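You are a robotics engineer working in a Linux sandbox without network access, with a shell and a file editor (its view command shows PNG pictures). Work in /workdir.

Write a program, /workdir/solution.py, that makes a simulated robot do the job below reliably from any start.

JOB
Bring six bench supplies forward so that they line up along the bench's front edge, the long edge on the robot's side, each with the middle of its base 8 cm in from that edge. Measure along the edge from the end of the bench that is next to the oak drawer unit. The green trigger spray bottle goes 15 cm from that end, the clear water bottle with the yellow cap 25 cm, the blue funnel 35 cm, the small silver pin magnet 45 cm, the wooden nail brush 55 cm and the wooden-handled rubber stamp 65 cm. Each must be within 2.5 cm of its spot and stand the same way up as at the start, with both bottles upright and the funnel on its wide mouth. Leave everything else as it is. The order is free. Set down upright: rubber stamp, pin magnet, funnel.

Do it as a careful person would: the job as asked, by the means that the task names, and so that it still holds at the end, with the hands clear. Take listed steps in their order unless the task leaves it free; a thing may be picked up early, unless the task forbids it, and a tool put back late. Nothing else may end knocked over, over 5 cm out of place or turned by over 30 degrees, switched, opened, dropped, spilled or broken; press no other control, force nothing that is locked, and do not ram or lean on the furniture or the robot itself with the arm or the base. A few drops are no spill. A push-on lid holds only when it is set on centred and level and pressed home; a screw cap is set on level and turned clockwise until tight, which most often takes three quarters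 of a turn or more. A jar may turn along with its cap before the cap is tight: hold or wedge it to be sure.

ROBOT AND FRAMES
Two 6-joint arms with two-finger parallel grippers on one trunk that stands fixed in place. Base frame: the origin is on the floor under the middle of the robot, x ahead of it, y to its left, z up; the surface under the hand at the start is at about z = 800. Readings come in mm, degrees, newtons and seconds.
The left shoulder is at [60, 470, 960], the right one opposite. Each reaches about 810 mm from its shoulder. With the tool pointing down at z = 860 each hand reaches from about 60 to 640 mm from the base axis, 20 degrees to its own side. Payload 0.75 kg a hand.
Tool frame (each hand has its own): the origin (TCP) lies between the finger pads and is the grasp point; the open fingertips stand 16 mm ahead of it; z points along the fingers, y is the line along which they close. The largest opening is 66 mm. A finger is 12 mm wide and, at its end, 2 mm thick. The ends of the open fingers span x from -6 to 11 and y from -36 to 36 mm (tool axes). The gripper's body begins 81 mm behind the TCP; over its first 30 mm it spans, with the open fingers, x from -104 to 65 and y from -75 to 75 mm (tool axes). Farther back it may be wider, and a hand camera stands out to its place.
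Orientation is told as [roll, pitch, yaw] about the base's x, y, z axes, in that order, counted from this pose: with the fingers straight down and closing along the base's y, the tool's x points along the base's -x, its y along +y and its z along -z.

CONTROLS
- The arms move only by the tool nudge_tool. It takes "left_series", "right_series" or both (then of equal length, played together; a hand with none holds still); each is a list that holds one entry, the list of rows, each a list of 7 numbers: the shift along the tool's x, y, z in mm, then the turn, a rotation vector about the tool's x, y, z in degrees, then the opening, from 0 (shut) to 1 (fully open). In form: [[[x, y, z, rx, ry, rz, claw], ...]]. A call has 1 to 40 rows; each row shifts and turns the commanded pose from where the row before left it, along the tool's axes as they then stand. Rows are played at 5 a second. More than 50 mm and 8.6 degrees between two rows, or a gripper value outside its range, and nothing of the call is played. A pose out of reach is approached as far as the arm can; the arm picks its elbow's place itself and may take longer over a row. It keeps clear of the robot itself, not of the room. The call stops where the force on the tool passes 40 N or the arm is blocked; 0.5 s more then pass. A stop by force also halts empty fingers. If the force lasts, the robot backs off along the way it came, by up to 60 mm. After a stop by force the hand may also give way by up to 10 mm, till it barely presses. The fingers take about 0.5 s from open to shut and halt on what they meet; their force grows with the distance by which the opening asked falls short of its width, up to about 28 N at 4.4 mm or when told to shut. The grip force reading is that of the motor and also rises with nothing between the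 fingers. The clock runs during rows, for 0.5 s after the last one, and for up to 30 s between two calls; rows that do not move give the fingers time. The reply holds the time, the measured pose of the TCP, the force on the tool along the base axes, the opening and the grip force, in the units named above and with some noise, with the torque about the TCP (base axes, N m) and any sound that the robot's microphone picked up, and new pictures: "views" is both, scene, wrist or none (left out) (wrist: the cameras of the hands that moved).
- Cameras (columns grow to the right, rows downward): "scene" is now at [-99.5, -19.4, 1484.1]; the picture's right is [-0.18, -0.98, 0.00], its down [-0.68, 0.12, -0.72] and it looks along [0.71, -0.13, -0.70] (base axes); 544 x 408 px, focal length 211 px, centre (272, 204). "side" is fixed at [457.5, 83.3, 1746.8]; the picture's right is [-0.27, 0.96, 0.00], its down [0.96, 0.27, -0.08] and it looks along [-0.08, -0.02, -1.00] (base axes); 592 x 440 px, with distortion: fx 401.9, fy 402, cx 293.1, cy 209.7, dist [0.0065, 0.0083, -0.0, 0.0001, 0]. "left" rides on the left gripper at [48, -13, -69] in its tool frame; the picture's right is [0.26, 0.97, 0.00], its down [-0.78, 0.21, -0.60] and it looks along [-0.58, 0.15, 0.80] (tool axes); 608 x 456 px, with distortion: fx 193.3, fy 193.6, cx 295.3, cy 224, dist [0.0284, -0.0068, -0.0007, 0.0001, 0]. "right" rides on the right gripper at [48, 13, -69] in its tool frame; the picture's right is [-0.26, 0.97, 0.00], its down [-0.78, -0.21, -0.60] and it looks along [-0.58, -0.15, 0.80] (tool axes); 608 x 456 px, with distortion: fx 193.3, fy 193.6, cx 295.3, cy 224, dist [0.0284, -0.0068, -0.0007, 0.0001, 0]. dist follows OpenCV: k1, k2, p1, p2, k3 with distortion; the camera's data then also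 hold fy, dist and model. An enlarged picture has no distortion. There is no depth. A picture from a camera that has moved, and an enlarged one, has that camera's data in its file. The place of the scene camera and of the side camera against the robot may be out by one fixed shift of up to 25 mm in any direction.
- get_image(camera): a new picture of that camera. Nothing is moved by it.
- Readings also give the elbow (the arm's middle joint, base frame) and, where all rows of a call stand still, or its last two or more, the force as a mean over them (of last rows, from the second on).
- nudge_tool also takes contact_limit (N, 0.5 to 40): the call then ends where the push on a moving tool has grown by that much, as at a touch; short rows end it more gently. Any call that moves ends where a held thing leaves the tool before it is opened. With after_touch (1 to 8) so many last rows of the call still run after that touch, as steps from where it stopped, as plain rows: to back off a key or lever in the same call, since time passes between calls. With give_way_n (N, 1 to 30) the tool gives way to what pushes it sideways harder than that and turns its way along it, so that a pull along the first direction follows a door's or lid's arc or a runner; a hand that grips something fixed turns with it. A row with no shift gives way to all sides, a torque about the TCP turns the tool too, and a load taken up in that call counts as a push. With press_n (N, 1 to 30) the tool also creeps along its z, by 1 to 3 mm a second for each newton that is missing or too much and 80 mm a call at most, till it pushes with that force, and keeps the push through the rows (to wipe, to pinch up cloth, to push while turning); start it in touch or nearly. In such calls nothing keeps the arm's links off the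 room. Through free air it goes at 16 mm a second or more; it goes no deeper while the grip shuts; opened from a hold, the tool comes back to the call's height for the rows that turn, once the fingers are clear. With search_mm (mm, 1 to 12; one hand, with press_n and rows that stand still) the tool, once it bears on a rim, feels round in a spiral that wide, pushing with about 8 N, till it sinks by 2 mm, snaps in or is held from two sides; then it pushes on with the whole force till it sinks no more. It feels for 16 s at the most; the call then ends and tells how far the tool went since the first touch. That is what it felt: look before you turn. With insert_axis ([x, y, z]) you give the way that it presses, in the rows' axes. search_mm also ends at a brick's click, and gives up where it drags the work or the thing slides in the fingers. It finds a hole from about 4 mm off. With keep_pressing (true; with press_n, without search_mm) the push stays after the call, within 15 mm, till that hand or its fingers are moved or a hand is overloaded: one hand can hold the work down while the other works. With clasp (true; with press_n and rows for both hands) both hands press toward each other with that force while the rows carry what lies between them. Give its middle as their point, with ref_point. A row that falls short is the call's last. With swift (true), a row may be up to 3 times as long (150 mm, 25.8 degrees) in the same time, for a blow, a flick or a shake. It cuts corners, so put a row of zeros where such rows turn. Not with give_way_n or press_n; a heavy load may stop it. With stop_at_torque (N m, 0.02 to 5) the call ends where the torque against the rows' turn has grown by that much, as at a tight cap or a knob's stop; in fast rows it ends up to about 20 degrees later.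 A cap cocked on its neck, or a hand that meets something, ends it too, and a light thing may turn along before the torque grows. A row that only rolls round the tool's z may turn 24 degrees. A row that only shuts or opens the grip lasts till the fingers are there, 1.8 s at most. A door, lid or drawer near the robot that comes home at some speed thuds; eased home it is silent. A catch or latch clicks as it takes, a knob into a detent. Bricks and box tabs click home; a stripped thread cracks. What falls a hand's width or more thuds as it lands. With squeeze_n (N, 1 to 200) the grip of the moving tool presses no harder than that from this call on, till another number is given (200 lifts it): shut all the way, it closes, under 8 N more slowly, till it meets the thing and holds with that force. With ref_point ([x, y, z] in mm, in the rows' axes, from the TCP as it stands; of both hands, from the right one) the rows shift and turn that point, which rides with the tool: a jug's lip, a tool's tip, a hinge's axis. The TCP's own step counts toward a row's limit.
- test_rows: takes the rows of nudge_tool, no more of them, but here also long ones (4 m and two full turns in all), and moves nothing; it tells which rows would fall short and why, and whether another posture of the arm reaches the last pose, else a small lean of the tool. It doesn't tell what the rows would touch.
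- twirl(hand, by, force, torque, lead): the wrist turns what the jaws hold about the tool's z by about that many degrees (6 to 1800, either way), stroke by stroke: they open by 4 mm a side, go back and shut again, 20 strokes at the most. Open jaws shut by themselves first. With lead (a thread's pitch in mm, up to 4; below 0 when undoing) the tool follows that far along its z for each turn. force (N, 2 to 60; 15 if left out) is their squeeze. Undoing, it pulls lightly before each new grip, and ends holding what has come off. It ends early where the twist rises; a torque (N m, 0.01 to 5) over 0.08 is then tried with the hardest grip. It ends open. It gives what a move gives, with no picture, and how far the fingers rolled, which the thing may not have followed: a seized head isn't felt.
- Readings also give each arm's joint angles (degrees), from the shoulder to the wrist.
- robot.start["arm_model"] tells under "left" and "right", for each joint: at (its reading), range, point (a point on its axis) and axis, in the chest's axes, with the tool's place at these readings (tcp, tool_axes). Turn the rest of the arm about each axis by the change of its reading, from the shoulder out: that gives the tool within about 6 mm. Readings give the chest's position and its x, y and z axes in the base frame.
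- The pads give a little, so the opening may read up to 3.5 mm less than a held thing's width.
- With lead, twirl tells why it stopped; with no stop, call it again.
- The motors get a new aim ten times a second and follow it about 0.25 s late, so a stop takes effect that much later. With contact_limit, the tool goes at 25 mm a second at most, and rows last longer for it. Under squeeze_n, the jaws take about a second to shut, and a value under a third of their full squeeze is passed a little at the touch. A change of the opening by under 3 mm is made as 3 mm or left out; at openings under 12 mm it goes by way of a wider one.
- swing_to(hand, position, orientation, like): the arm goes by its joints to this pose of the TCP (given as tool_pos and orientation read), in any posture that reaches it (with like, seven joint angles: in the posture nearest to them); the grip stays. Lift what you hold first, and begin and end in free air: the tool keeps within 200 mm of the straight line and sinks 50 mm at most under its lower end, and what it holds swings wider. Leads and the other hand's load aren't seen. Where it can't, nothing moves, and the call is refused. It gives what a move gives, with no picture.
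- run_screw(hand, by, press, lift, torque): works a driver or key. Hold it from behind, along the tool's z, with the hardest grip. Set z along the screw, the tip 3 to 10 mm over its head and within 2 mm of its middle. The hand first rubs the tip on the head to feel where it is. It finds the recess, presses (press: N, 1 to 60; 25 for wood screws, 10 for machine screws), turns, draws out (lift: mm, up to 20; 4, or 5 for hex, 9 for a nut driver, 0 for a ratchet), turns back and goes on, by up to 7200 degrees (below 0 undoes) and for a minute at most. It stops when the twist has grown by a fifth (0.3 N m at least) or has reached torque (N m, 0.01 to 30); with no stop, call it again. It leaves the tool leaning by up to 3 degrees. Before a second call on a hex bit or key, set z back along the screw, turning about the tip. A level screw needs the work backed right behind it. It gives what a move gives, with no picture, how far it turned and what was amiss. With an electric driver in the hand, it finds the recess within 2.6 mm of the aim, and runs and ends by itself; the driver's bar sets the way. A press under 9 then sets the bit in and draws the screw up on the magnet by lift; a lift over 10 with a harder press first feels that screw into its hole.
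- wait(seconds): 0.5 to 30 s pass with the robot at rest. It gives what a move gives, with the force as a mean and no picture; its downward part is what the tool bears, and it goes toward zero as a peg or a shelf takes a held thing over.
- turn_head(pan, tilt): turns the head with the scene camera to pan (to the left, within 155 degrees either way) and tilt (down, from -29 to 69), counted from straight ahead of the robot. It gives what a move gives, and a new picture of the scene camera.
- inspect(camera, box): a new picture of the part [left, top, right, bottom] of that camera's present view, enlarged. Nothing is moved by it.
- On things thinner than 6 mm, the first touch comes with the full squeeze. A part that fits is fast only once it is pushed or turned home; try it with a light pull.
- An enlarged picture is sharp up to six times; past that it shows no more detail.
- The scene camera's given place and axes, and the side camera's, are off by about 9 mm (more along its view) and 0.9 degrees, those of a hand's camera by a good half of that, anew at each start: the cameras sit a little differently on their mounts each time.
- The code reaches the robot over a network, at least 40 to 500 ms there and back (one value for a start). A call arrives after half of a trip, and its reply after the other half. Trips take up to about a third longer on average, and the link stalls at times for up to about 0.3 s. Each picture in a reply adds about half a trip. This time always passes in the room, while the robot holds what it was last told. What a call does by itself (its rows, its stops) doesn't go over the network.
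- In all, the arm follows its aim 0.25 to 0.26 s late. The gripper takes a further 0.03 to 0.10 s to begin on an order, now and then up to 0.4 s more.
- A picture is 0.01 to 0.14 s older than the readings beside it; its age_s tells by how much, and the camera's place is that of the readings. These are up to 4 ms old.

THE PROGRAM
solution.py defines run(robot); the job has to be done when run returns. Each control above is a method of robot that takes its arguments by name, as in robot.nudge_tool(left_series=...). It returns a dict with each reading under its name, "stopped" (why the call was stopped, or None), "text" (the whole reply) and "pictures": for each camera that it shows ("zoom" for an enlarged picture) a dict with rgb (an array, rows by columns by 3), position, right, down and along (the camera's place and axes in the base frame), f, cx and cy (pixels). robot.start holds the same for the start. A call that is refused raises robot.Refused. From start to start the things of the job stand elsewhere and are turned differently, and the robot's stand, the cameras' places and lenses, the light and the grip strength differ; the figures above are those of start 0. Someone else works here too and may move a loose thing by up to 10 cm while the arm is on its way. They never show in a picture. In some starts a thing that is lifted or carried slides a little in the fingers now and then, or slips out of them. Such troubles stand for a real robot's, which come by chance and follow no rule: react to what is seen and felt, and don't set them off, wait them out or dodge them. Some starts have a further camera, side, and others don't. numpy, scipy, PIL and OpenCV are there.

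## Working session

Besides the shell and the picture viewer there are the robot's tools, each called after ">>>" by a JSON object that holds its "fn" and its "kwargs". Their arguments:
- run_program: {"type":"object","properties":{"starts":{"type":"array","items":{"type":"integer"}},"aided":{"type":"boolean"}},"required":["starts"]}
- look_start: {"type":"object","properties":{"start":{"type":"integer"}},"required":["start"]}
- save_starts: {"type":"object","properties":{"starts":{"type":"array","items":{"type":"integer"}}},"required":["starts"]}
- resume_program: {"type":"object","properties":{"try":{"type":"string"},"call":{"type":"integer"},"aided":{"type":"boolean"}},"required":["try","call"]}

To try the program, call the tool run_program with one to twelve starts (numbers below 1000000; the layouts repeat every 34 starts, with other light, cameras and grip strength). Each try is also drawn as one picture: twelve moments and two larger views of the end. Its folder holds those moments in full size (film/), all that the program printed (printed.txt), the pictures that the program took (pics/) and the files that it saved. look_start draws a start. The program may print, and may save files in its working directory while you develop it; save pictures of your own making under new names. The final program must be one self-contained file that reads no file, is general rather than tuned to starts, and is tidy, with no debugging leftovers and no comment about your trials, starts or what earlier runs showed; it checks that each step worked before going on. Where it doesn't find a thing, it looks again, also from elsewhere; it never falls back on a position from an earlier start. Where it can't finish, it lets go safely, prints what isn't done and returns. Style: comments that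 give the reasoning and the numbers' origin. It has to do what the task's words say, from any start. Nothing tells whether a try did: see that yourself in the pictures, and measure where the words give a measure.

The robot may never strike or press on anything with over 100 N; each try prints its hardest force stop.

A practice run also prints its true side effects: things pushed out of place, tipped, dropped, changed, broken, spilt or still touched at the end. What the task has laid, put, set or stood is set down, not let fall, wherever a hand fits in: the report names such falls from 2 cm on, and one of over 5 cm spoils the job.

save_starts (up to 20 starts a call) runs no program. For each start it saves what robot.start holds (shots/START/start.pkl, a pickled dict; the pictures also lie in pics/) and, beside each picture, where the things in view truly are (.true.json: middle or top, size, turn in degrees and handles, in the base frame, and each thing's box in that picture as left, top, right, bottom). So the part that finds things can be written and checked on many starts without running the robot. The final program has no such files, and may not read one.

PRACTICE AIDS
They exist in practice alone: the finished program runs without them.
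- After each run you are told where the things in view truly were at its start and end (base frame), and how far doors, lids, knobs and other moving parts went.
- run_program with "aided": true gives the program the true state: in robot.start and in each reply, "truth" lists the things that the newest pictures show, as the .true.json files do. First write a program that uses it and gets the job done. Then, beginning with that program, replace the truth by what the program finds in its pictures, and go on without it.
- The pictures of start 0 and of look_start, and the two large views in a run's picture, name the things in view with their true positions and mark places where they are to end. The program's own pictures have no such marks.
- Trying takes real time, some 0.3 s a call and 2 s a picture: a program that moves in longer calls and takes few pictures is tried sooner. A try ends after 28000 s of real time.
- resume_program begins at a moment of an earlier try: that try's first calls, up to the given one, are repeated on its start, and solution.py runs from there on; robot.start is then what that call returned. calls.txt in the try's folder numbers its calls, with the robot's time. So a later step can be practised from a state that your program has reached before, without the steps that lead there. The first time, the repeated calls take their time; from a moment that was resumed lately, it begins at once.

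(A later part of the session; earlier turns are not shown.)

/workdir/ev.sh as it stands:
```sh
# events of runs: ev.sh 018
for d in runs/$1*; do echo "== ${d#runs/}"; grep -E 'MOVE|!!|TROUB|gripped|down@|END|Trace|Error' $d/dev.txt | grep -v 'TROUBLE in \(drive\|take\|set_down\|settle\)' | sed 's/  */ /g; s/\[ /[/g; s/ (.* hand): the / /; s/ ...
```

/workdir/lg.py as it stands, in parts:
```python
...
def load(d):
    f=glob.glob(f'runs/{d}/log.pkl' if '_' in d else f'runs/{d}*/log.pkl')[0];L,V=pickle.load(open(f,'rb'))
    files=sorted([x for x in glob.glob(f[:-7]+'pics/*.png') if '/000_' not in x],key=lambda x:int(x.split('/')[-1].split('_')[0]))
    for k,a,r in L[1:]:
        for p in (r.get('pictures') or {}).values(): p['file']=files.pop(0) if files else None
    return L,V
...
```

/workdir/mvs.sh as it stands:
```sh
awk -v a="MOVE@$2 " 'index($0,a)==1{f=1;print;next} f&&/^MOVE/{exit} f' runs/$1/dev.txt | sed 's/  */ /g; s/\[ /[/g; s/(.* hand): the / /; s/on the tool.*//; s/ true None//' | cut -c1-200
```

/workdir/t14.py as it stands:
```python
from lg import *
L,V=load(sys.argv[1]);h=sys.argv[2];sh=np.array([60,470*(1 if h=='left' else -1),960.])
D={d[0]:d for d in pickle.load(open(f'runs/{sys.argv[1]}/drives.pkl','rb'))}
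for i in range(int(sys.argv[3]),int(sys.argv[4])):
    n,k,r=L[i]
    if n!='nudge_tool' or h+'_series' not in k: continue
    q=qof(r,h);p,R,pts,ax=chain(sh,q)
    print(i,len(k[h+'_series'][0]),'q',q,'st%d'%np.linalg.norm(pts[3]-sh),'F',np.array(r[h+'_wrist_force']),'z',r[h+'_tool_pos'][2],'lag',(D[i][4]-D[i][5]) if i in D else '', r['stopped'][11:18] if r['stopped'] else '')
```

>>> {"fn": "run_program", "kwargs": {"starts": [2045,2046,2053,2055,2057,2068,2071]}}

```text
start 2045: the program ran to its end; ended at 592 s after 328 calls; force stops 0; side effects: none; picture: runs/019_start2045/film.png
truly, at the start (base frame, mm): nail brush middle [411.0, 138.0, 817.0], turned -90.0 degrees; laminate bench middle [810.0, 750.0, 400.0], turned -90.0 degrees; rubber stamp middle [606.0, 404.0, 839.0], turned -90.0 degrees; steel pin magnet middle [478.0, 120.0, 813.0], turned 123.0 degrees; trigger spray bottle middle [623.0, -160.0, 912.0], turned -90.0 degrees; water bottle middle [550.0, -10.0, 906.0], turned -90.0 degrees; funnel middle [650.0, 120.0, 862.0], turned -90.0 degrees; lid middle [550.0, -10.0, 1010.0], turned -90.0 degrees; spray bottle trigger middle [623.0, -129.0, 980.0], turned to -0.0 degrees (shut 0.0, open 20.0)
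truly, at the end (base frame, mm): nail brush middle [352.0, 198.0, 817.0], turned -50.0 degrees; laminate bench middle [810.0, 750.0, 400.0], turned -90.0 degrees; rubber stamp middle [353.0, 295.0, 839.0], turned -101.0 degrees; steel pin magnet middle [348.0, 101.0, 813.0], turned 148.0 degrees; trigger spray bottle middle [357.0, -200.0, 912.0], turned -141.0 degrees; water bottle middle [351.0, -106.0, 906.0], turned -80.0 degrees; funnel middle [341.0, 1.0, 862.0], turned -167.0 degrees; spray bottle trigger middle [381.0, -180.0, 980.0], turned to -0.0 degrees (shut 0.0, open 20.0); lid middle [351.0, -106.0, 1010.0], turned -80.0 degrees; big amethyst cluster middle [612.0, 527.0, 829.0], turned -90.0 degrees; pale amethyst middle [659.0, 509.0, 829.0], turned -90.0 degrees
truly, parts that move: spray bottle trigger turns from 0 (shut) to 20 (open) degrees: -0 at the start, -0 to -0 on the way, -0 at the end; ultrasonic bath timer knob turns from 0 (shut) to 270 (open) degrees: 0 at the start, 0 to 0 on the way, 0 at the end
Setback: the pin magnet is not where it was.
Setback: the funnel has slid in the fingers.
Setback: the right arm did not finish its move (stopped in row 7 (right hand): the held thing left the tool).

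start 2046: the program ran to its end; ended at 409 s after 271 calls; force stops 1, the hardest at 40 N; side effects: none; picture: runs/019_start2046/film.png
truly, at the start (base frame, mm): nail brush middle [564.0, 19.0, 817.0], turned -90.0 degrees; laminate bench middle [860.0, 800.0, 400.0], turned -90.0 degrees; rubber stamp middle [618.0, 328.0, 839.0], turned -90.0 degrees; steel pin magnet middle [553.0, 296.0, 813.0], turned 108.0 degrees; trigger spray bottle middle [518.0, -123.0, 912.0], turned -90.0 degrees; water bottle middle [627.0, 48.0, 906.0], turned 180.0 degrees; funnel middle [700.0, 170.0, 862.0], turned -90.0 degrees; spray bottle trigger middle [518.0, -92.0, 980.0], turned to -0.0 degrees (shut 0.0, open 20.0); lid middle [627.0, 48.0, 1010.0], turned 180.0 degrees
truly, at the end (base frame, mm): nail brush middle [404.0, 245.0, 817.0], turned 5.0 degrees; laminate bench middle [860.0, 800.0, 400.0], turned -90.0 degrees; rubber stamp middle [403.0, 349.0, 839.0], turned -90.0 degrees; steel pin magnet middle [403.0, 150.0, 813.0], turned 109.0 degrees; trigger spray bottle middle [408.0, -150.0, 912.0], turned -150.0 degrees; water bottle middle [399.0, -60.0, 906.0], turned 128.0 degrees; funnel middle [395.0, 50.0, 862.0], turned -151.0 degrees; spray bottle trigger middle [435.0, -135.0, 980.0], turned to -0.0 degrees (shut 0.0, open 20.0); lid middle [399.0, -60.0, 1010.0], turned 128.0 degrees; big amethyst cluster middle [662.0, 577.0, 829.0], turned -90.0 degrees
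truly, parts that move: spray bottle trigger turns from 0 (shut) to 20 (open) degrees: -0 at the start, -0 to -0 on the way, -0 at the end

start 2053: the program ran to its end; ended at 431 s after 289 calls; force stops 3, the hardest at 40 N; side effects: none; picture: runs/019_start2053/film.png
truly, at the start (base frame, mm): nail brush middle [363.0, 58.0, 817.0], turned -90.0 degrees; laminate bench middle [810.0, 750.0, 400.0], turned -90.0 degrees; rubber stamp middle [531.0, 232.0, 839.0], turned -90.0 degrees; steel pin magnet middle [531.0, 158.0, 813.0], turned -23.0 degrees; trigger spray bottle middle [630.0, -146.0, 912.0], turned -90.0 degrees; water bottle middle [493.0, -53.0, 906.0], turned -89.0 degrees; funnel middle [650.0, 120.0, 862.0], turned -90.0 degrees; lid middle [493.0, -53.0, 1010.0], turned -89.0 degrees; spray bottle trigger middle [630.0, -115.0, 980.0], turned to -0.0 degrees (shut 0.0, open 20.0)
truly, at the end (base frame, mm): nail brush middle [354.0, 200.0, 817.0], turned -90.0 degrees; laminate bench middle [810.0, 750.0, 400.0], turned -90.0 degrees; rubber stamp middle [352.0, 298.0, 839.0], turned -91.0 degrees; steel pin magnet middle [351.0, 105.0, 813.0], turned -43.0 degrees; trigger spray bottle middle [355.0, -190.0, 912.0], turned -82.0 degrees; water bottle middle [352.0, -102.0, 906.0], turned -99.0 degrees; funnel middle [343.0, -3.0, 862.0], turned -139.0 degrees; spray bottle trigger middle [351.0, -159.0, 980.0], turned to -0.0 degrees (shut 0.0, open 20.0); lid middle [352.0, -102.0, 1010.0], turned -99.0 degrees; big amethyst cluster middle [612.0, 527.0, 829.0], turned -90.0 degrees; pale amethyst middle [659.0, 509.0, 829.0], turned -90.0 degrees; long dark amethyst middle [655.0, 559.0, 824.0],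 turned -90.0 degrees
truly, parts that move: spray bottle trigger turns from 0 (shut) to 20 (open) degrees: -0 at the start, -0 to -0 on the way, -0 at the end; ultrasonic bath timer knob turns from 0 (shut) to 270 (open) degrees: 0 at the start, 0 to 0 on the way, 0 at the end; ultrasonic bath power button slides from 0 (shut) to 2 (open) mm: -0 at the start, -0 to -0 on the way, -0 at the end
Setback: the right arm did not finish its move (stopped in row 3 (right hand): the held thing left the tool).
Setback: the right arm is stopped again and again.

start 2055: the program ran to its end; ended at 359 s after 273 calls; force stops 0; side effects: none; picture: runs/019_start2055/film.png
truly, at the start (base frame, mm): nail brush middle [477.0, 128.0, 817.0], turned -90.0 degrees; laminate bench middle [860.0, 750.0, 400.0], turned -90.0 degrees; rubber stamp middle [540.0, 287.0, 839.0], turned -90.0 degrees; steel pin magnet middle [530.0, 175.0, 813.0], turned 42.0 degrees; trigger spray bottle middle [505.0, -181.0, 912.0], turned -90.0 degrees; water bottle middle [600.0, -10.0, 906.0], turned -90.0 degrees; funnel middle [700.0, 120.0, 862.0], turned -90.0 degrees; spray bottle trigger middle [505.0, -150.0, 980.0], turned to -0.0 degrees (shut 0.0, open 20.0); lid middle [600.0, -10.0, 1010.0], turned -90.0 degrees
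truly, at the end (base frame, mm): nail brush middle [402.0, 200.0, 817.0], turned -97.0 degrees; laminate bench middle [860.0, 750.0, 400.0], turned -90.0 degrees; rubber stamp middle [401.0, 299.0, 839.0], turned -90.0 degrees; steel pin magnet middle [401.0, 101.0, 813.0], turned 75.0 degrees; trigger spray bottle middle [404.0, -200.0, 912.0], turned -140.0 degrees; water bottle middle [401.0, -106.0, 906.0], turned -81.0 degrees; funnel middle [394.0, 0.0, 862.0], turned -135.0 degrees; spray bottle trigger middle [428.0, -180.0, 980.0], turned to -0.0 degrees (shut 0.0, open 20.0); lid middle [401.0, -106.0, 1010.0], turned -81.0 degrees; big amethyst cluster middle [662.0, 527.0, 829.0], turned -90.0 degrees
truly, parts that move: spray bottle trigger turns from 0 (shut) to 20 (open) degrees: -0 at the start, -0 to -0 on the way, -0 at the end

start 2057: the program ran to its end; ended at 373 s after 243 calls; force stops 0; side effects: none; picture: runs/019_start2057/film.png
truly, at the start (base frame, mm): nail brush middle [415.0, 89.0, 817.0], turned -90.0 degrees; laminate bench middle [810.0, 800.0, 400.0], turned -90.0 degrees; rubber stamp middle [603.0, 379.0, 839.0], turned -90.0 degrees; steel pin magnet middle [518.0, 144.0, 813.0], turned 27.0 degrees; trigger spray bottle middle [447.0, -124.0, 912.0], turned -90.0 degrees; water bottle middle [619.0, 10.0, 906.0], turned 90.0 degrees; funnel middle [650.0, 170.0, 862.0], turned -90.0 degrees; spray bottle trigger middle [447.0, -93.0, 980.0], turned to -0.0 degrees (shut 0.0, open 20.0); lid middle [619.0, 10.0, 1010.0], turned 90.0 degrees; big amethyst cluster middle [612.0, 577.0, 829.0], turned -90.0 degrees; pale amethyst middle [659.0, 559.0, 829.0], turned -90.0 degrees; field-found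 fluorite middle [798.0, 254.0, 818.0], turned -90.0 degrees; measuring jug middle [750.0, -170.0, 872.0], turned -90.0 degrees; field-found quartz middle [796.0, 346.0, 818.0], turned -90.0 degrees
truly, at the end (base frame, mm): nail brush middle [352.0, 246.0, 817.0], turned -90.0 degrees; laminate bench middle [810.0, 800.0, 400.0], turned -90.0 degrees; rubber stamp middle [353.0, 350.0, 839.0], turned -90.0 degrees; steel pin magnet middle [351.0, 155.0, 813.0], turned 6.0 degrees; trigger spray bottle middle [347.0, -148.0, 912.0], turned -51.0 degrees; water bottle middle [352.0, -59.0, 906.0], turned 21.0 degrees; funnel middle [361.0, 49.0, 862.0], turned -41.0 degrees; spray bottle trigger middle [327.0, -124.0, 980.0], turned to -0.0 degrees (shut 0.0, open 20.0); big amethyst cluster middle [612.0, 577.0, 829.0], turned -90.0 degrees; lid middle [352.0, -59.0, 1010.0], turned 21.0 degrees; pale amethyst middle [659.0, 559.0, 829.0], turned -90.0 degrees; long dark amethyst middle [655.0, 609.0, 824.0], turned -90.0 degrees
truly, parts that move: spray bottle trigger turns from 0 (shut) to 20 (open) degrees: -0 at the start, -0 to -0 on the way, -0 at the end

start 2068: the program ran to its end; ended at 465 s after 282 calls; force stops 0; side effects: none; picture: runs/019_start2068/film.png
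truly, at the start (base frame, mm): nail brush middle [481.0, 19.0, 817.0], turned -90.0 degrees; laminate bench middle [810.0, 700.0, 400.0], turned -90.0 degrees; rubber stamp middle [589.0, 298.0, 839.0], turned -90.0 degrees; steel pin magnet middle [439.0, 118.0, 813.0], turned 21.0 degrees; trigger spray bottle middle [633.0, -151.0, 912.0], turned -90.0 degrees; water bottle middle [550.0, -60.0, 906.0], turned -90.0 degrees; funnel middle [650.0, 70.0, 862.0], turned -90.0 degrees; lid middle [550.0, -60.0, 1010.0], turned -90.0 degrees; spray bottle trigger middle [633.0, -120.0, 980.0], turned to -0.0 degrees (shut 0.0, open 20.0)
truly, at the end (base frame, mm): nail brush middle [352.0, 146.0, 817.0], turned -90.0 degrees; laminate bench middle [810.0, 700.0, 400.0], turned -90.0 degrees; rubber stamp middle [352.0, 248.0, 839.0], turned -89.0 degrees; steel pin magnet middle [352.0, 51.0, 813.0], turned 21.0 degrees; trigger spray bottle middle [360.0, -250.0, 912.0], turned -170.0 degrees; water bottle middle [347.0, -160.0, 906.0], turned -110.0 degrees; funnel middle [342.0, -54.0, 862.0], turned -139.0 degrees; spray bottle trigger middle [390.0, -245.0, 980.0], turned to -0.0 degrees (shut 0.0, open 20.0); lid middle [347.0, -160.0, 1010.0], turned -110.0 degrees; big amethyst cluster middle [612.0, 477.0, 829.0], turned -90.0 degrees; pale amethyst middle [659.0, 459.0, 829.0], turned -90.0 degrees; long dark amethyst middle [655.0, 509.0, 824.0], turned -90.0 degrees
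truly, parts that move: spray bottle trigger turns from 0 (shut) to 20 (open) degrees: -0 at the start, -0 to -0 on the way, -0 at the end; ultrasonic bath timer knob turns from 0 (shut) to 270 (open) degrees: 0 at the start, 0 to 0 on the way, 0 at the end

start 2071: the program ran to its end; ended at 448 s after 316 calls; force stops 0; side effects: none; picture: runs/019_start2071/film.png
truly, at the start (base frame, mm): nail brush middle [454.0, 129.0, 817.0], turned -90.0 degrees; laminate bench middle [810.0, 800.0, 400.0], turned -90.0 degrees; rubber stamp middle [467.0, 287.0, 839.0], turned -90.0 degrees; steel pin magnet middle [603.0, 300.0, 813.0], turned -173.0 degrees; trigger spray bottle middle [618.0, -77.0, 912.0], turned -90.0 degrees; water bottle middle [550.0, 40.0, 906.0], turned -90.0 degrees; funnel middle [650.0, 170.0, 862.0], turned -90.0 degrees; lid middle [550.0, 40.0, 1010.0], turned -90.0 degrees; spray bottle trigger middle [618.0, -46.0, 980.0], turned to -0.0 degrees (shut 0.0, open 20.0)
truly, at the end (base frame, mm): nail brush middle [351.0, 248.0, 817.0], turned -80.0 degrees; laminate bench middle [810.0, 800.0, 400.0], turned -90.0 degrees; rubber stamp middle [353.0, 346.0, 839.0], turned -90.0 degrees; steel pin magnet middle [349.0, 149.0, 813.0], turned -144.0 degrees; trigger spray bottle middle [360.0, -156.0, 912.0], turned -169.0 degrees; water bottle middle [347.0, -59.0, 906.0], turned -81.0 degrees; funnel middle [346.0, 48.0, 862.0], turned -139.0 degrees; spray bottle trigger middle [390.0, -151.0, 980.0], turned to -0.0 degrees (shut 0.0, open 20.0); lid middle [347.0, -59.0, 1010.0], turned -81.0 degrees; big amethyst cluster middle [612.0, 577.0, 829.0], turned -90.0 degrees
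truly, parts that move: spray bottle trigger turns from 0 (shut) to 20 (open) degrees: -0 at the start, -0 to -0 on the way, -0 at the end; ultrasonic bath timer knob turns from 0 (shut) to 270 (open) degrees: 0 at the start, 0 to 0 on the way, 0 at the end
```

```bash
cd /workdir && ls runs/019_start2045 | head -20; bash ev.sh 019
```

```text
calls.txt
dev.txt
drives.pkl
film
film.png
log.pkl
pics
printed.txt
solution.py
== 019_start2045
MOVE@60 t112 pin magnet left [498.1 112.4 828 0 20 ] -> [369.5 93.8 858 0 20 ] cost 2.9 | TROUBLE in look the pin magnet is not where it was
MOVE@268 t490 spray bottle right [543.5 -118.5 1008 80 50 ] -> [370.4 -214.2 1038 20 50 ] cost 2.7 | gripped w 23.9 |!! call 286 row 7 held thing left the tool
END t 588.9 calls 329 real 870 rss 193
== 019_start2046
MOVE@164 t252 water bottle left [614.4 32.6 1007 -60 70 ] -> [389.3 -72.2 1037 -110 70 ] cost 7.8 | gripped w 27.6 |!! call 192 row 3 force | down@220 z 0.6 calls 7
END t 408.4 calls 272 real 689 rss 195
== 019_start2053
MOVE@188 t289 spray bottle right [630.4 -154.7 1008 70 80 ] -> [353.6 -205.1 1038 120 80 ] cost 9.3 | gripped w 23.8 |!! call 203 row 3 held thing left the tool
MOVE@212 t324 spray bottle right [632.9 -152.1 1008 50 50 ] -> [353.6 -205.1 1038 20 50 ] cost 4 | gripped w 23.8 |!! call 231 row 3 force |!! call 232 row 4 force |!! call 233 row 5 force | down@235 z 4 calls 2
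END t 430.3 calls 290 real 670 rss 194
== 019_start2055
END t 357.9 calls 274 real 639 rss 238
== 019_start2057
END t 372.2 calls 244 real 608 rss 202
== 019_start2068
END t 463.6 calls 283 real 727 rss 193
== 019_start2071
END t 445.2 calls 317 real 728 rss 237
```

View /workdir/runs/019_start2053/film.png

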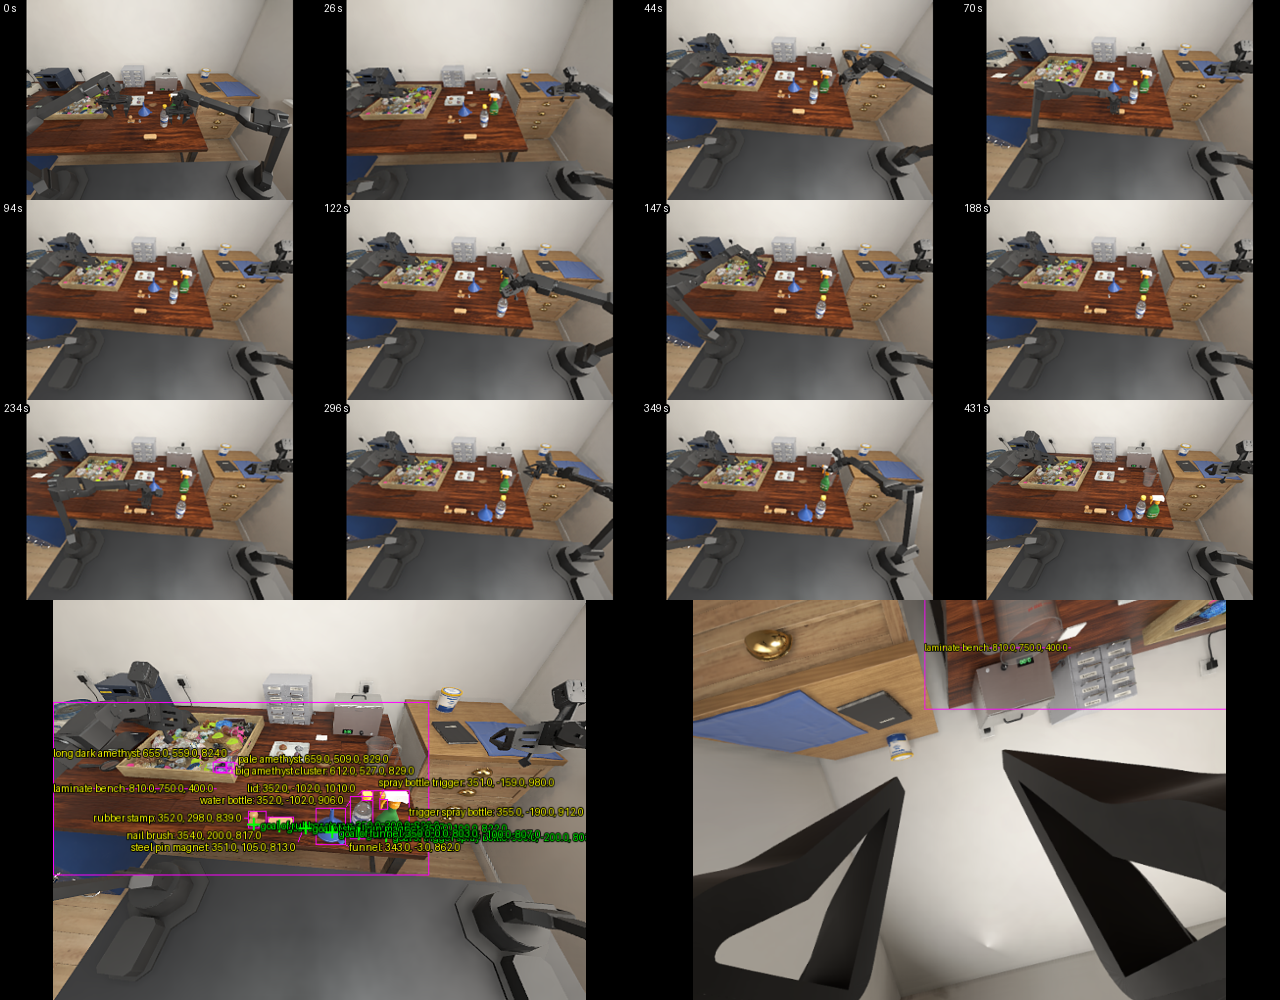

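```bash
cd /workdir && grep -n MOVE runs/019_start2045/dev.txt | cut -c1-150; bash mvs.sh 019_start2045 268; bash mvs.sh 019_start2053 188;  bash mvs.sh 019_start2053 212; python3 t14.py 019_start2053 right 198 208;  python3 t14.py 019_start2053 right 225 238
```

```text
6:MOVE@29 t58 rubber stamp left [625.3 396.7 860.   50.   20. ] -> [368.9 290.8 890.   40.   20. ] cost 0.6
17:MOVE@60 t112 pin magnet left [498.1 112.4 828.    0.   20. ] -> [369.5  93.8 858.    0.   20. ] cost 2.9
22:MOVE@78 t146 nail brush left [431.2 130.  825.  -90.    0. ] -> [369.2 190.8 855.  -50.    0. ] cost 2.4
32:MOVE@109 t203 pin magnet right [474.6  30.  828.   20.   40. ] -> [369.5  93.8 858.   40.   40. ] cost 0.8
43:MOVE@140 t259 water bottle left [ 571.3  -17.7 1007.   -30.    60. ] -> [ 370.1 -114.2 1037.   -20.    60. ] cost 2.9
55:MOVE@173 t318 funnel left [670.8 122.5 900.  -40.   40. ] -> [369.8  -3.2 930.  -90.   40. ] cost 3.3
65:MOVE@203 t371 funnel left [669.5 123.7 900.  -10.   40. ] -> [369.8  -3.2 930.  -90.   40. ] cost 3.9
76:MOVE@235 t432 spray bottle right [ 645.5 -176.9 1008.    70.    60. ] -> [ 545.1 -118.7 1038.   100.    60. ] cost 3.5
89:MOVE@268 t490 spray bottle right [ 543.5 -118.5 1008.    80.    50. ] -> [ 370.4 -214.2 1038.    20.    50. ] cost 2.7
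100:MOVE@295 t534 spray bottle right [ 542.3 -120.6 1008.    60.    30. ] -> [ 370.4 -214.2 1038.    40.    30. ] cost 2.9
MOVE@268 t490 spray bottle right [543.5 -118.5 1008. 80. 50. ] -> [370.4 -214.2 1038. 20. 50. ] cost 2.7
 look@274 r d [-0.4 0.2 0.1] [0. -0.3 0.1] agree 0.9 0.6 0.9 0.9 0.6 0.8 0.7 target d[-0.6 -0.4] cr0.68 
 settle 3.0: 3.3 -> 0.8 in 1
 look@277 r d [0. -0.6 0.9] [0. -0.1 -0.1] agree 0.9 0.5 0.9 0.9 - 0.7 0.6 target d[0.2 0.3] cr0.60 
 settle 1.5: 1.7 -> 1.5 in 3
 look@282 r d [-0.2 -0.4 -0.3] [-0. 0. -0.1] agree 0.9 0.4 0.9 0.9 - 0.6 0.5 target d[0.1 -0.2] cr0.50 
 settle 1.5: 1.5 -> 1.3 in 2
 gripped w 23.9 miss [-0.2 0.7 0.8]
!! call 286 stopped in row 7  held thing left the tool; the commanded pose is now the measured one []
 TROUBLE in drive the right arm did not finish its move  held thing left the tool)
survey@295 spray [252 238] water [82 245] funne [81 354] rubbe [83 647] nail [83 549] pin m [79 452] clutter 281
MOVE@188 t289 spray bottle right [630.4 -154.7 1008. 70. 80. ] -> [353.6 -205.1 1038. 120. 80. ] cost 9.3
 look@195 r d [2. -4.3 5.2] [-0.1 -1.2 -0.8] agree - 0.5 - - - - - target d[-0.4 0.7] cr0.47 
 settle 5.0: 7.3 -> 3.0 in 1
 look@198 r d [-0.6 -0.1 0.2] [0. -0.1 0.1] agree - 0.3 - - - - - target d[0.6 0.1] cr0.33 
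 look@200 r d [-0.2 0.4 -0.1] [0.1 -0. -0. ] agree - 0.3 - - - - - target d[0.3 -0.4] cr0.32 
 gripped w 23.8 miss [-0.4 0.3 -0.7]
!! call 203 stopped in row 3  held thing left the tool; the commanded pose is now the measured one []
 TROUBLE in drive the right arm did not finish its move  held thing left the tool)
 TROUBLE in settle the right arm did not finish its move  held thing left the tool)
survey@212 spray [359 197] water [80 247] funne [80 353] rubbe [82 648] nail [84 549] pin m [80 455] clutter 311
MOVE@212 t324 spray bottle right [632.9 -152.1 1008. 50. 50. ] -> [353.6 -205.1 1038. 20. 50. ] cost 4.0
 look@218 r d [-0.2 -0.1 -0.3] [-0.1 0.1 0.1] agree - - - - - - 0.7 target d[0.2 0.1] cr0.67 
 look@220 r d [0.1 0.1 -0.5] [0.1 -0. 0. ] agree - - - - - - 0.6 target d[0.3 0.1] cr0.59 
 settle 1.5: 3.0 -> 1.4 in 1
 look@223 r d [-0.2 0.1 0. ] [0. -0.3 -0. ] agree - - - - - - 0.4 target d[0.3 -0. ] cr0.40 
 gripped w 23.8 miss [1. 0. 0.7]
 settle 4.0: 8.3 -> 2.6 in 2
 look@228 r d [0.1 0. 0.5] [0. 0. 0.] agree - - - - - - held d[-0.6 -0.4 -0.9] lean0.5 z28.7 w23.8
!! call 231 stopped in row 3  force 
!! call 232 stopped in row 4  force 
!! call 233 stopped in row 5  force 
 down@235 z 4.0 calls 2
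survey@244 spray [363 196] water [81 247] funne [80 353] rubbe [82 648] nail [84 549] pin m [80 455] clutter 313
198 1 q [  12.6   34.6   77.1   90.6   56.6 -105.7] st508 F [-15.9  -5.5   0.9] z 1022.8 lag  
199 8 q [  15.6   40.3   71.4   91.6   53.8 -106. ] st524 F [-18.7  -7.3   2.5] z 1000.0 lag [-0.2 -0.1  0.7  0.1  0.3 -0.1] 
200 1 q [  15.7   40.3   71.4   91.6   53.8 -106. ] st524 F [-16.7  -5.6   2.1] z 1000.1 lag  
201 3 q [  15.7   40.4   71.1   91.5   53.8 -106. ] st525 F [-18.5  -5.8   2.6] z 1000.6 lag  
202 7 q [  15.7   40.3   68.9   87.7   53.5 -100.5] st531 F [ 13.4   4.3 -20. ] z 1007.0 lag [-0.1  5.2  1.  -0.3  0.2 -0.5] 
203 3 q [ 15.7  40.2  64.9  86.9  53.5 -98.4] st540 F [-3.7 -0.7 -0.8] z 1032.7 lag  row 3 (
204 3 q [ 15.7  40.2  64.9  86.8  53.5 -98.4] st540 F [-4.1 -0.6 -1.3] z 1032.6 lag  
205 13 q [  8.   26.7  75.4  85.2  60.8 -97.2] st513 F [21.2  4.5 -0.2] z 1103.3 lag [ 0.   1.4 -0.3  0.1 -0.1  0.1] 
206 24 q [  2.4 -30.6 112.9   6.8  39.5  -6.2] st383 F [12.   2.2  6. ] z 1184.5 lag [-1.  -0.1  0.1  2.4 -0.2 -1.9] 
225 8 q [ 23.9  34.1  58.8  27.1  45.2 -35.8] st554 F [  8.8   4.3 -16.1] z 1027.4 lag [ 0.   3.4  1.2  0.2 -0.  -0.5] 
226 3 q [ 23.9  34.   58.3  26.6  45.4 -35.3] st555 F [ 12.6   5.  -14. ] z 1030.3 lag [-0.   3.7  1.4 -0.1  0.2 -0.2] 
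227 3 q [ 23.9  33.9  58.   26.6  45.4 -35.5] st556 F [26.7 12.7 -9.5] z 1033.5 lag [-0.   3.8  1.1 -0.3  0.2 -0.3] 
228 1 q [ 23.9  33.9  58.   26.6  45.4 -35.5] st556 F [27.3 13.  -9.8] z 1034.0 lag  
231 33 q [ 24.   33.9  58.8  25.8  44.9 -34.6] st554 F [-3.7 -1.1 -3.7] z 1028.9 lag  row 3 (
232 33 q [ 24.2  33.8  59.5  25.   44.5 -33.7] st553 F [-22.8  -9.3  -9.9] z 1023.4 lag  row 4 (
233 33 q [ 24.6  33.8  59.5  24.2  43.4 -32. ] st553 F [-24.6  -9.4 -10.4] z 1025.6 lag  row 5 (
234 5 q [ 24.6  33.9  60.8  25.6  41.7 -33.7] st550 F [3.9 1.6 0.8] z 1020.2 lag [-0.1 -0.2 -0.5  0.6  0.5 -0.3] 
235 10 q [ 24.5  34.1  62.6  27.5  39.4 -36.1] st546 F [-0.6 -1.5  0.7] z 1009.7 lag [-0.2 -0.1 -0.6  1.3  0.1 -1.1] 
236 3 q [ 24.5  34.2  62.6  27.3  39.7 -35.9] st546 F [-14.   -5.1  -5.1] z 1008.1 lag  
237 13 q [ 21.3  19.4  71.2  27.   45.2 -35.5] st525 F [20.   8.1  3.3] z 1092.5 lag [-0.1  1.1 -0.   1.2 -1.  -0.8] 
```

```bash
cd /workdir; python3 - <<'E'
import pickle
for d,i in (('019_start2053',203),('019_start2045',286),('018_start1033',223)):
    L,V=pickle.load(open(f'runs/{d}/log.pkl','rb'))
    for k in (i-2,i-1,i,i+1,i+2):
        r=L[k][2]
        print(d,k,L[k][0],r['time'],r['right_tool_pos'],r['right_width'],r['right_grip_force'],[l for l in r['text'].split('\n') if 'sound' in l or 'stopped' in l])
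E
```

```text
019_start2053 201 nudge_tool 310.5 [623.1, -144.8, 1000.6] 23.8 26.9 []
019_start2053 202 nudge_tool 312.5 [625.7, -144.1, 1007.0] 23.8 26.7 []
019_start2053 203 nudge_tool 314.2 [633.8, -141.7, 1032.7] 0.0 20.8 ['stopped in row 3 (right hand): the held thing left the tool; the commanded pose is now the measured one']
019_start2053 204 nudge_tool 315.8 [633.7, -141.7, 1032.6] 54.9 0.0 []
019_start2053 205 nudge_tool 319.0 [604.0, -218.0, 1103.3] 54.9 0.0 []
019_start2045 284 nudge_tool 519.6 [523.0, -111.1, 1010.9] 54.6 0.0 []
019_start2045 285 nudge_tool 521.2 [523.4, -111.1, 1012.6] 23.9 29.0 []
019_start2045 286 nudge_tool 523.7 [522.3, -112.1, 1049.0] 0.0 21.9 ['stopped in row 7 (right hand): the held thing left the tool; the commanded pose is now the measured one']
019_start2045 287 nudge_tool 525.9 [521.9, -112.1, 1048.3] 54.9 0.1 []
019_start2045 288 nudge_tool 529.3 [509.7, -174.3, 1124.2] 54.9 0.1 []
018_start1033 221 nudge_tool 348.7 [623.3, -145.8, 1002.2] 24.1 28.0 []
018_start1033 222 nudge_tool 350.8 [628.8, -145.1, 1018.4] 23.8 28.0 []
018_start1033 223 nudge_tool 352.6 [632.1, -141.9, 1032.8] 0.0 22.3 ['stopped in row 3 (right hand): the held thing left the tool; the commanded pose is now the measured one']
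018_start1033 224 nudge_tool 354.5 [632.2, -142.0, 1032.7] 55.0 0.1 []
018_start1033 225 nudge_tool 357.7 [606.4, -213.2, 1103.3] 55.0 0.1 []
```

```bash
cd /workdir && for d in runs/0{10,11,12,13,14,15,16,17,18,19}*; do [ -f $d/dev.txt ] && awk -v d=${d#runs/} '/^MOVE/{if(f)print line; f=($0~/spray/); line=d" "$0; sub(/->.*/,"",line); next} f&&/gripped/{line=line" w"$3} f&&/held d/{match($0,/held d\[[^]]*\] lean[0-9.]* z[-0-9.]*/); line=line" |"substr($0,RSTART+5,RLENGTH-5)} f&&/left the tool/&&/!!/{line=line" LEFT"} f&&/slid/{line=line" SLID"} END{if(f)print line}' $d/dev.txt; done | sed 's/  */ /g; s/\[ /[/g; s/spray bottle //; s/_start/_/; s/MOVE//' | cut -c1-190; grep -l -E 'left the tool|slid in' runs/*/printed.txt runs/*/dev.txt | sed 's/\/[a-z]*.txt//' | sort -u
```

```text
010_11 @67 t124 right [538.8 -144.5 1008. 80. 50. ] w23.6 |d[0.6 0. -0.6] lean1.1 z29.7 |d[0.3 -0.1 -0.8] lean0.4 z32.1
010_12 @29 t54 right [484.8 -64.5 1008. 80. 40. ] w23.7 |d[-0.2 -0.3 -0.1] lean1.1 z32.3 |d[0.6 -0.3 0.4] lean0.7 z32.4 |d[0. -0.1 -0.1] lean0.8 z29.6
010_4 @146 t215 right [592.4 -272.6 1008. 70. 50. ] w24.1 |d[0.1 0. -1. ] lean1.8 z27.6 |d[0.3 -0.2 -0.8] lean1.1 z28.6
010_6 @29 t48 right [527.4 -126.1 1008. 80. 40. ] w23.8 |d[-1.9 -0.1 1. ] lean0.8 z25.9 |d[0.4 -0. 1.3] lean0.7 z27.6
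010_7 @159 t219 right [455.2 -259.6 1008. 90. 30. ] w23.8 |d[-0.9 -0. 0.7] lean0.2 z31.1 |d[-2. 0.1 0. ] lean2.2 z31.9
010_9 @29 t48 right [507.3 -26.1 1008. 80. 50. ] w23.9 |d[0.4 -0. -1.1] lean0.6 z29.4 |d[0. -0.1 -1.4] lean0.6 z30.4
011_113 @59 t99 right [529.4 -130.4 1008. 80. 50. ] w23.8 |d[0.5 -0.2 -1.3] lean0.8 z30.0 |d[0.5 -0.4 -0.4] lean0.9 z31.5
011_214 @95 t145 right [508.9 -165.7 1008. 80. 40. ] w23.8 |d[-1.9 0.9 2. ] lean0.7 z27.9 |d[-0. 0.4 0.7] lean0.3 z29.2
011_315 @74 t113 right [490.3 -35.9 1008. 80. 50. ] w23.9 |d[0.1 0. -0.8] lean0.9 z28.1 |d[1.8 0. 0.2] lean1.1 z28.5 |d[0.3 0.1 -0.3] lean0.4 z30.3
011_416 @29 t55 right [426.6 -32.9 1008. 90. 40. ] w23.8 |d[-2.3 0.7 0.3] lean0.3 z31.1 |d[-0.2 0.3 2.9] lean1.1 z29.3
011_618 @29 t53 right [503.6 -121. 1008. 80. 40. ] w23.8 |d[-1.3 0.3 0.9] lean0.4 z31.2 |d[1.5 -0.1 3.3] lean0.6 z27.6
011_720 @32 t53 right [537.2 -131.1 1008. 80. 40. ] w23.8 |d[-1.4 0.1 0. ] lean0.2 z31.9 |d[0.5 0.1 1.1] lean1.2 z31.9
011_821 @159 t245 right [605.1 -182. 1008. 70. 50. ] w24.0 |d[-0.7 -0.3 -0.9] lean0.6 z34.2
011_821 @192 t289 right [607.1 -197.2 1008. 60. 50. ] w23.8 |d[0.4 -0.1 -1.1] lean0.6 z32.1 |d[0.2 -0.1 -1. ] lean0.8 z31.4
012_13 @97 t165 right [622.2 -129.7 1008. 70. 60. ] w24.3 |d[-0.6 0. -0.4] lean1.3 z27.8 |d[0.5 -0. 0.5] lean0.9 z29.0
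012_14 @100 t163 right [538.5 -279.1 1008. 80. 40. ] w23.7 |d[0.7 0.1 1. ] lean0.5 z33.2 |d[0.5 -0.1 0.1] lean0.9 z33.4 |d[0.4 -0.1 -0.2] lean0.6 z29.1
012_15 @70 t128 right [508.7 -177.9 1008. 80. 40. ] w23.9 |d[-1. -0.1 0.9] lean0.3 z29.3 |d[0.2 -0.2 0.5] lean0.8 z28.3
012_16 @62 t118 right [563.7 -250.9 1008. 80. 50. ] w23.8 |d[0.1 -0.1 -1.5] lean0.7 z31.9 |d[3.8 -0. 2.8] lean0.8 z25.0 |d[0.3 0. -0. ] lean0.5 z31.0
012_517 @95 t142 right [443.2 -271.9 1008. 90. 30. ] w23.7 |d[-0.5 -0.2 1.1] lean0.7 z30.6 |d[-1.2 0.2 -0.1] lean0.8 z30.5
012_618 @29 t52 right [503.7 -121.1 1008. 80. 40. ] w23.8 |d[-0.7 0. 1.1] lean0.9 z30.3 |d[-0.3 -0. 0.3] lean1.4 z32.2
012_720 @34 t67 right [537.3 -131.1 1008. 80. 40. ] w23.8 |d[-1.9 0.8 1.8] lean0.9 z28.8 |d[0.2 0.3 1.2] lean0.2 z29.9
012_821 @95 t146 right [605.4 -182.2 1008. 70. 50. ] w23.8 |d[-0.1 -0. -1.6] lean0.3 z27.9
012_821 @146 t266 right [592. -202.9 1008. 60. 50. ] w23.8 |d[0.4 -0. -0.7] lean0.3 z30.0 LEFT
012_821 @186 t377 right [581.4 -194.2 1008. 40. 40. ] w24.0 |d[1.6 -0.8 0.7] lean1.0 z32.2 |d[1.7 0.5 2.3] lean1.2 z25.8
018_1025 @244 t384 right [639.1 -181.5 1008. 70. 80. ] w24.7 |d[0.5 0.2 -0.2] lean2.5 z27.1 |d[0.4 0.2 0.3] lean3.1 z27.6 |d[-0. 0.3 0. ] lean2.2 z28.8
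018_1026 @29 t59 right [508.6 -123.3 1008. 80. 40. ] w23.8 |d[0. -0.2 2.5] lean0.4 z26.3 |d[-0.3 -0.1 0.5] lean1.4 z30.3
018_1033 @202 t316 right [635.7 -151.1 1008. 70. 70. ] w24.1 LEFT
018_1033 @232 t363 right [639.1 -145.8 1008. 50. 70. ] w23.9 |d[0.3 -0.1 -0.2] lean0.8 z27.6
018_1033 @272 t418 right [629.5 -162.6 1008. 40. 50. ] w23.8 |d[0.2 0. 1.7] lean0.3 z25.7 |d[2.2 0.1 1.2] lean0.6 z20.7 |d[0.6 -0.1 0.2] lean0.4 z28.9
018_1035 @32 t52 right [512.6 -200.7 1008. 90. 30. ] w23.9 |d[-1.5 0.3 -0.2] lean0.4 z27.4 |d[-0.2 0. 0.9] lean0.7 z31.0
018_1037 @62 t114 right [462. -138. 1008. 90. 30.] w23.8 |d[0.4 0. 0.8] lean0.4 z27.9 |d[0.4 -0.2 0.3] lean0.5 z29.8
018_1048 @190 t306 right [629.7 -152.3 1008. 70. 80. ] w24.4 |d[-0.3 -0.3 -0.6] lean3.9 z1.2 |d[1.2 -0.1 -0.1] lean1.6 z29.8
018_1048 @228 t366 right [344.1 -232.2 1008. 110. 20. ] w23.7 |d[-0.1 -0.2 -0.3] lean0.4 z32.0 |d[-0.1 -0.3 0.2] lean0.6 z30.9
019_2045 @235 t432 right [645.5 -176.9 1008. 70. 60. ] w23.9 |d[0.1 -0.4 -0.6] lean0.6 z27.7 |d[0. 0.2 0.4] lean0.3 z27.3
019_2045 @268 t490 right [543.5 -118.5 1008. 80. 50. ] w23.9 LEFT
019_2045 @295 t534 right [542.3 -120.6 1008. 60. 30. ] w23.9 |d[-0.5 1.4 0.3] lean0.6 z29.8 |d[0.8 -1.7 1.3] lean1.2 z26.1
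019_2046 @29 t48 right [507.3 -147.5 1008. 80. 40. ] w23.6 |d[-1. 0.1 1.4] lean0.2 z27.7 |d[0.6 0.1 0.1] lean0.3 z28.8
019_2053 @188 t289 right [630.4 -154.7 1008. 70. 80. ] w23.8 LEFT
019_2053 @212 t324 right [632.9 -152.1 1008. 50. 50. ] w23.8 |d[-0.6 -0.4 -0.9] lean0.5 z28.7
019_2053 @244 t367 right [636. -153.5 1008. 50. 70. ] w23.8 |d[-0.1 -0.2 -0.9] lean0.2 z33.0 |d[0.3 0.1 0.4] lean1.4 z28.8
019_2055 @32 t52 right [520.8 -187.7 1008. 80. 30. ] w23.8 |d[-0.9 0.8 1.9] lean0.3 z28.9 |d[0.4 0.1 -0.2] lean0.2 z30.7
019_2057 @29 t52 right [427. -145.7 1008. 90. 30. ] w23.8 |d[-0.1 -0.6 0.7] lean0.3 z28.1 |d[-0.7 -0.2 0. ] lean0.3 z32.1
019_2068 @199 t333 right [647.8 -136.3 1008. 70. 70. ] w23.8 |d[-0.5 -0.1 -0.5] lean1.5 z27.9 |d[0.2 -0. -0.2] lean0.7 z32.8
019_2068 @245 t404 right [610. -241.1 1008. 70. 50. ] w23.8 |d[-0.8 0.4 -0.4] lean0.2 z31.6 |d[-1.1 -0.1 -0.4] lean0.6 z33.4
019_2071 @227 t319 right [631. -94.2 1008. 70. 70. ] w23.8 |d[0.3 -0. 0.4] lean1.1 z32.0 |d[0.6 0.2 -0.3] lean0.6 z29.9
019_2071 @275 t385 right [537.4 -64.9 1008. 80. 60. ] w23.8 |d[-2.5 0. -1.5] lean0.9 z32.0 |d[4.4 -0.2 1.9] lean1.6 z27.1 |d[-0. 0. -0.1] lean0.9 z28.8
runs/008_start3
runs/009_start0
runs/012_start821
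runs/018_start1033
runs/019_start2045
runs/019_start2053
```

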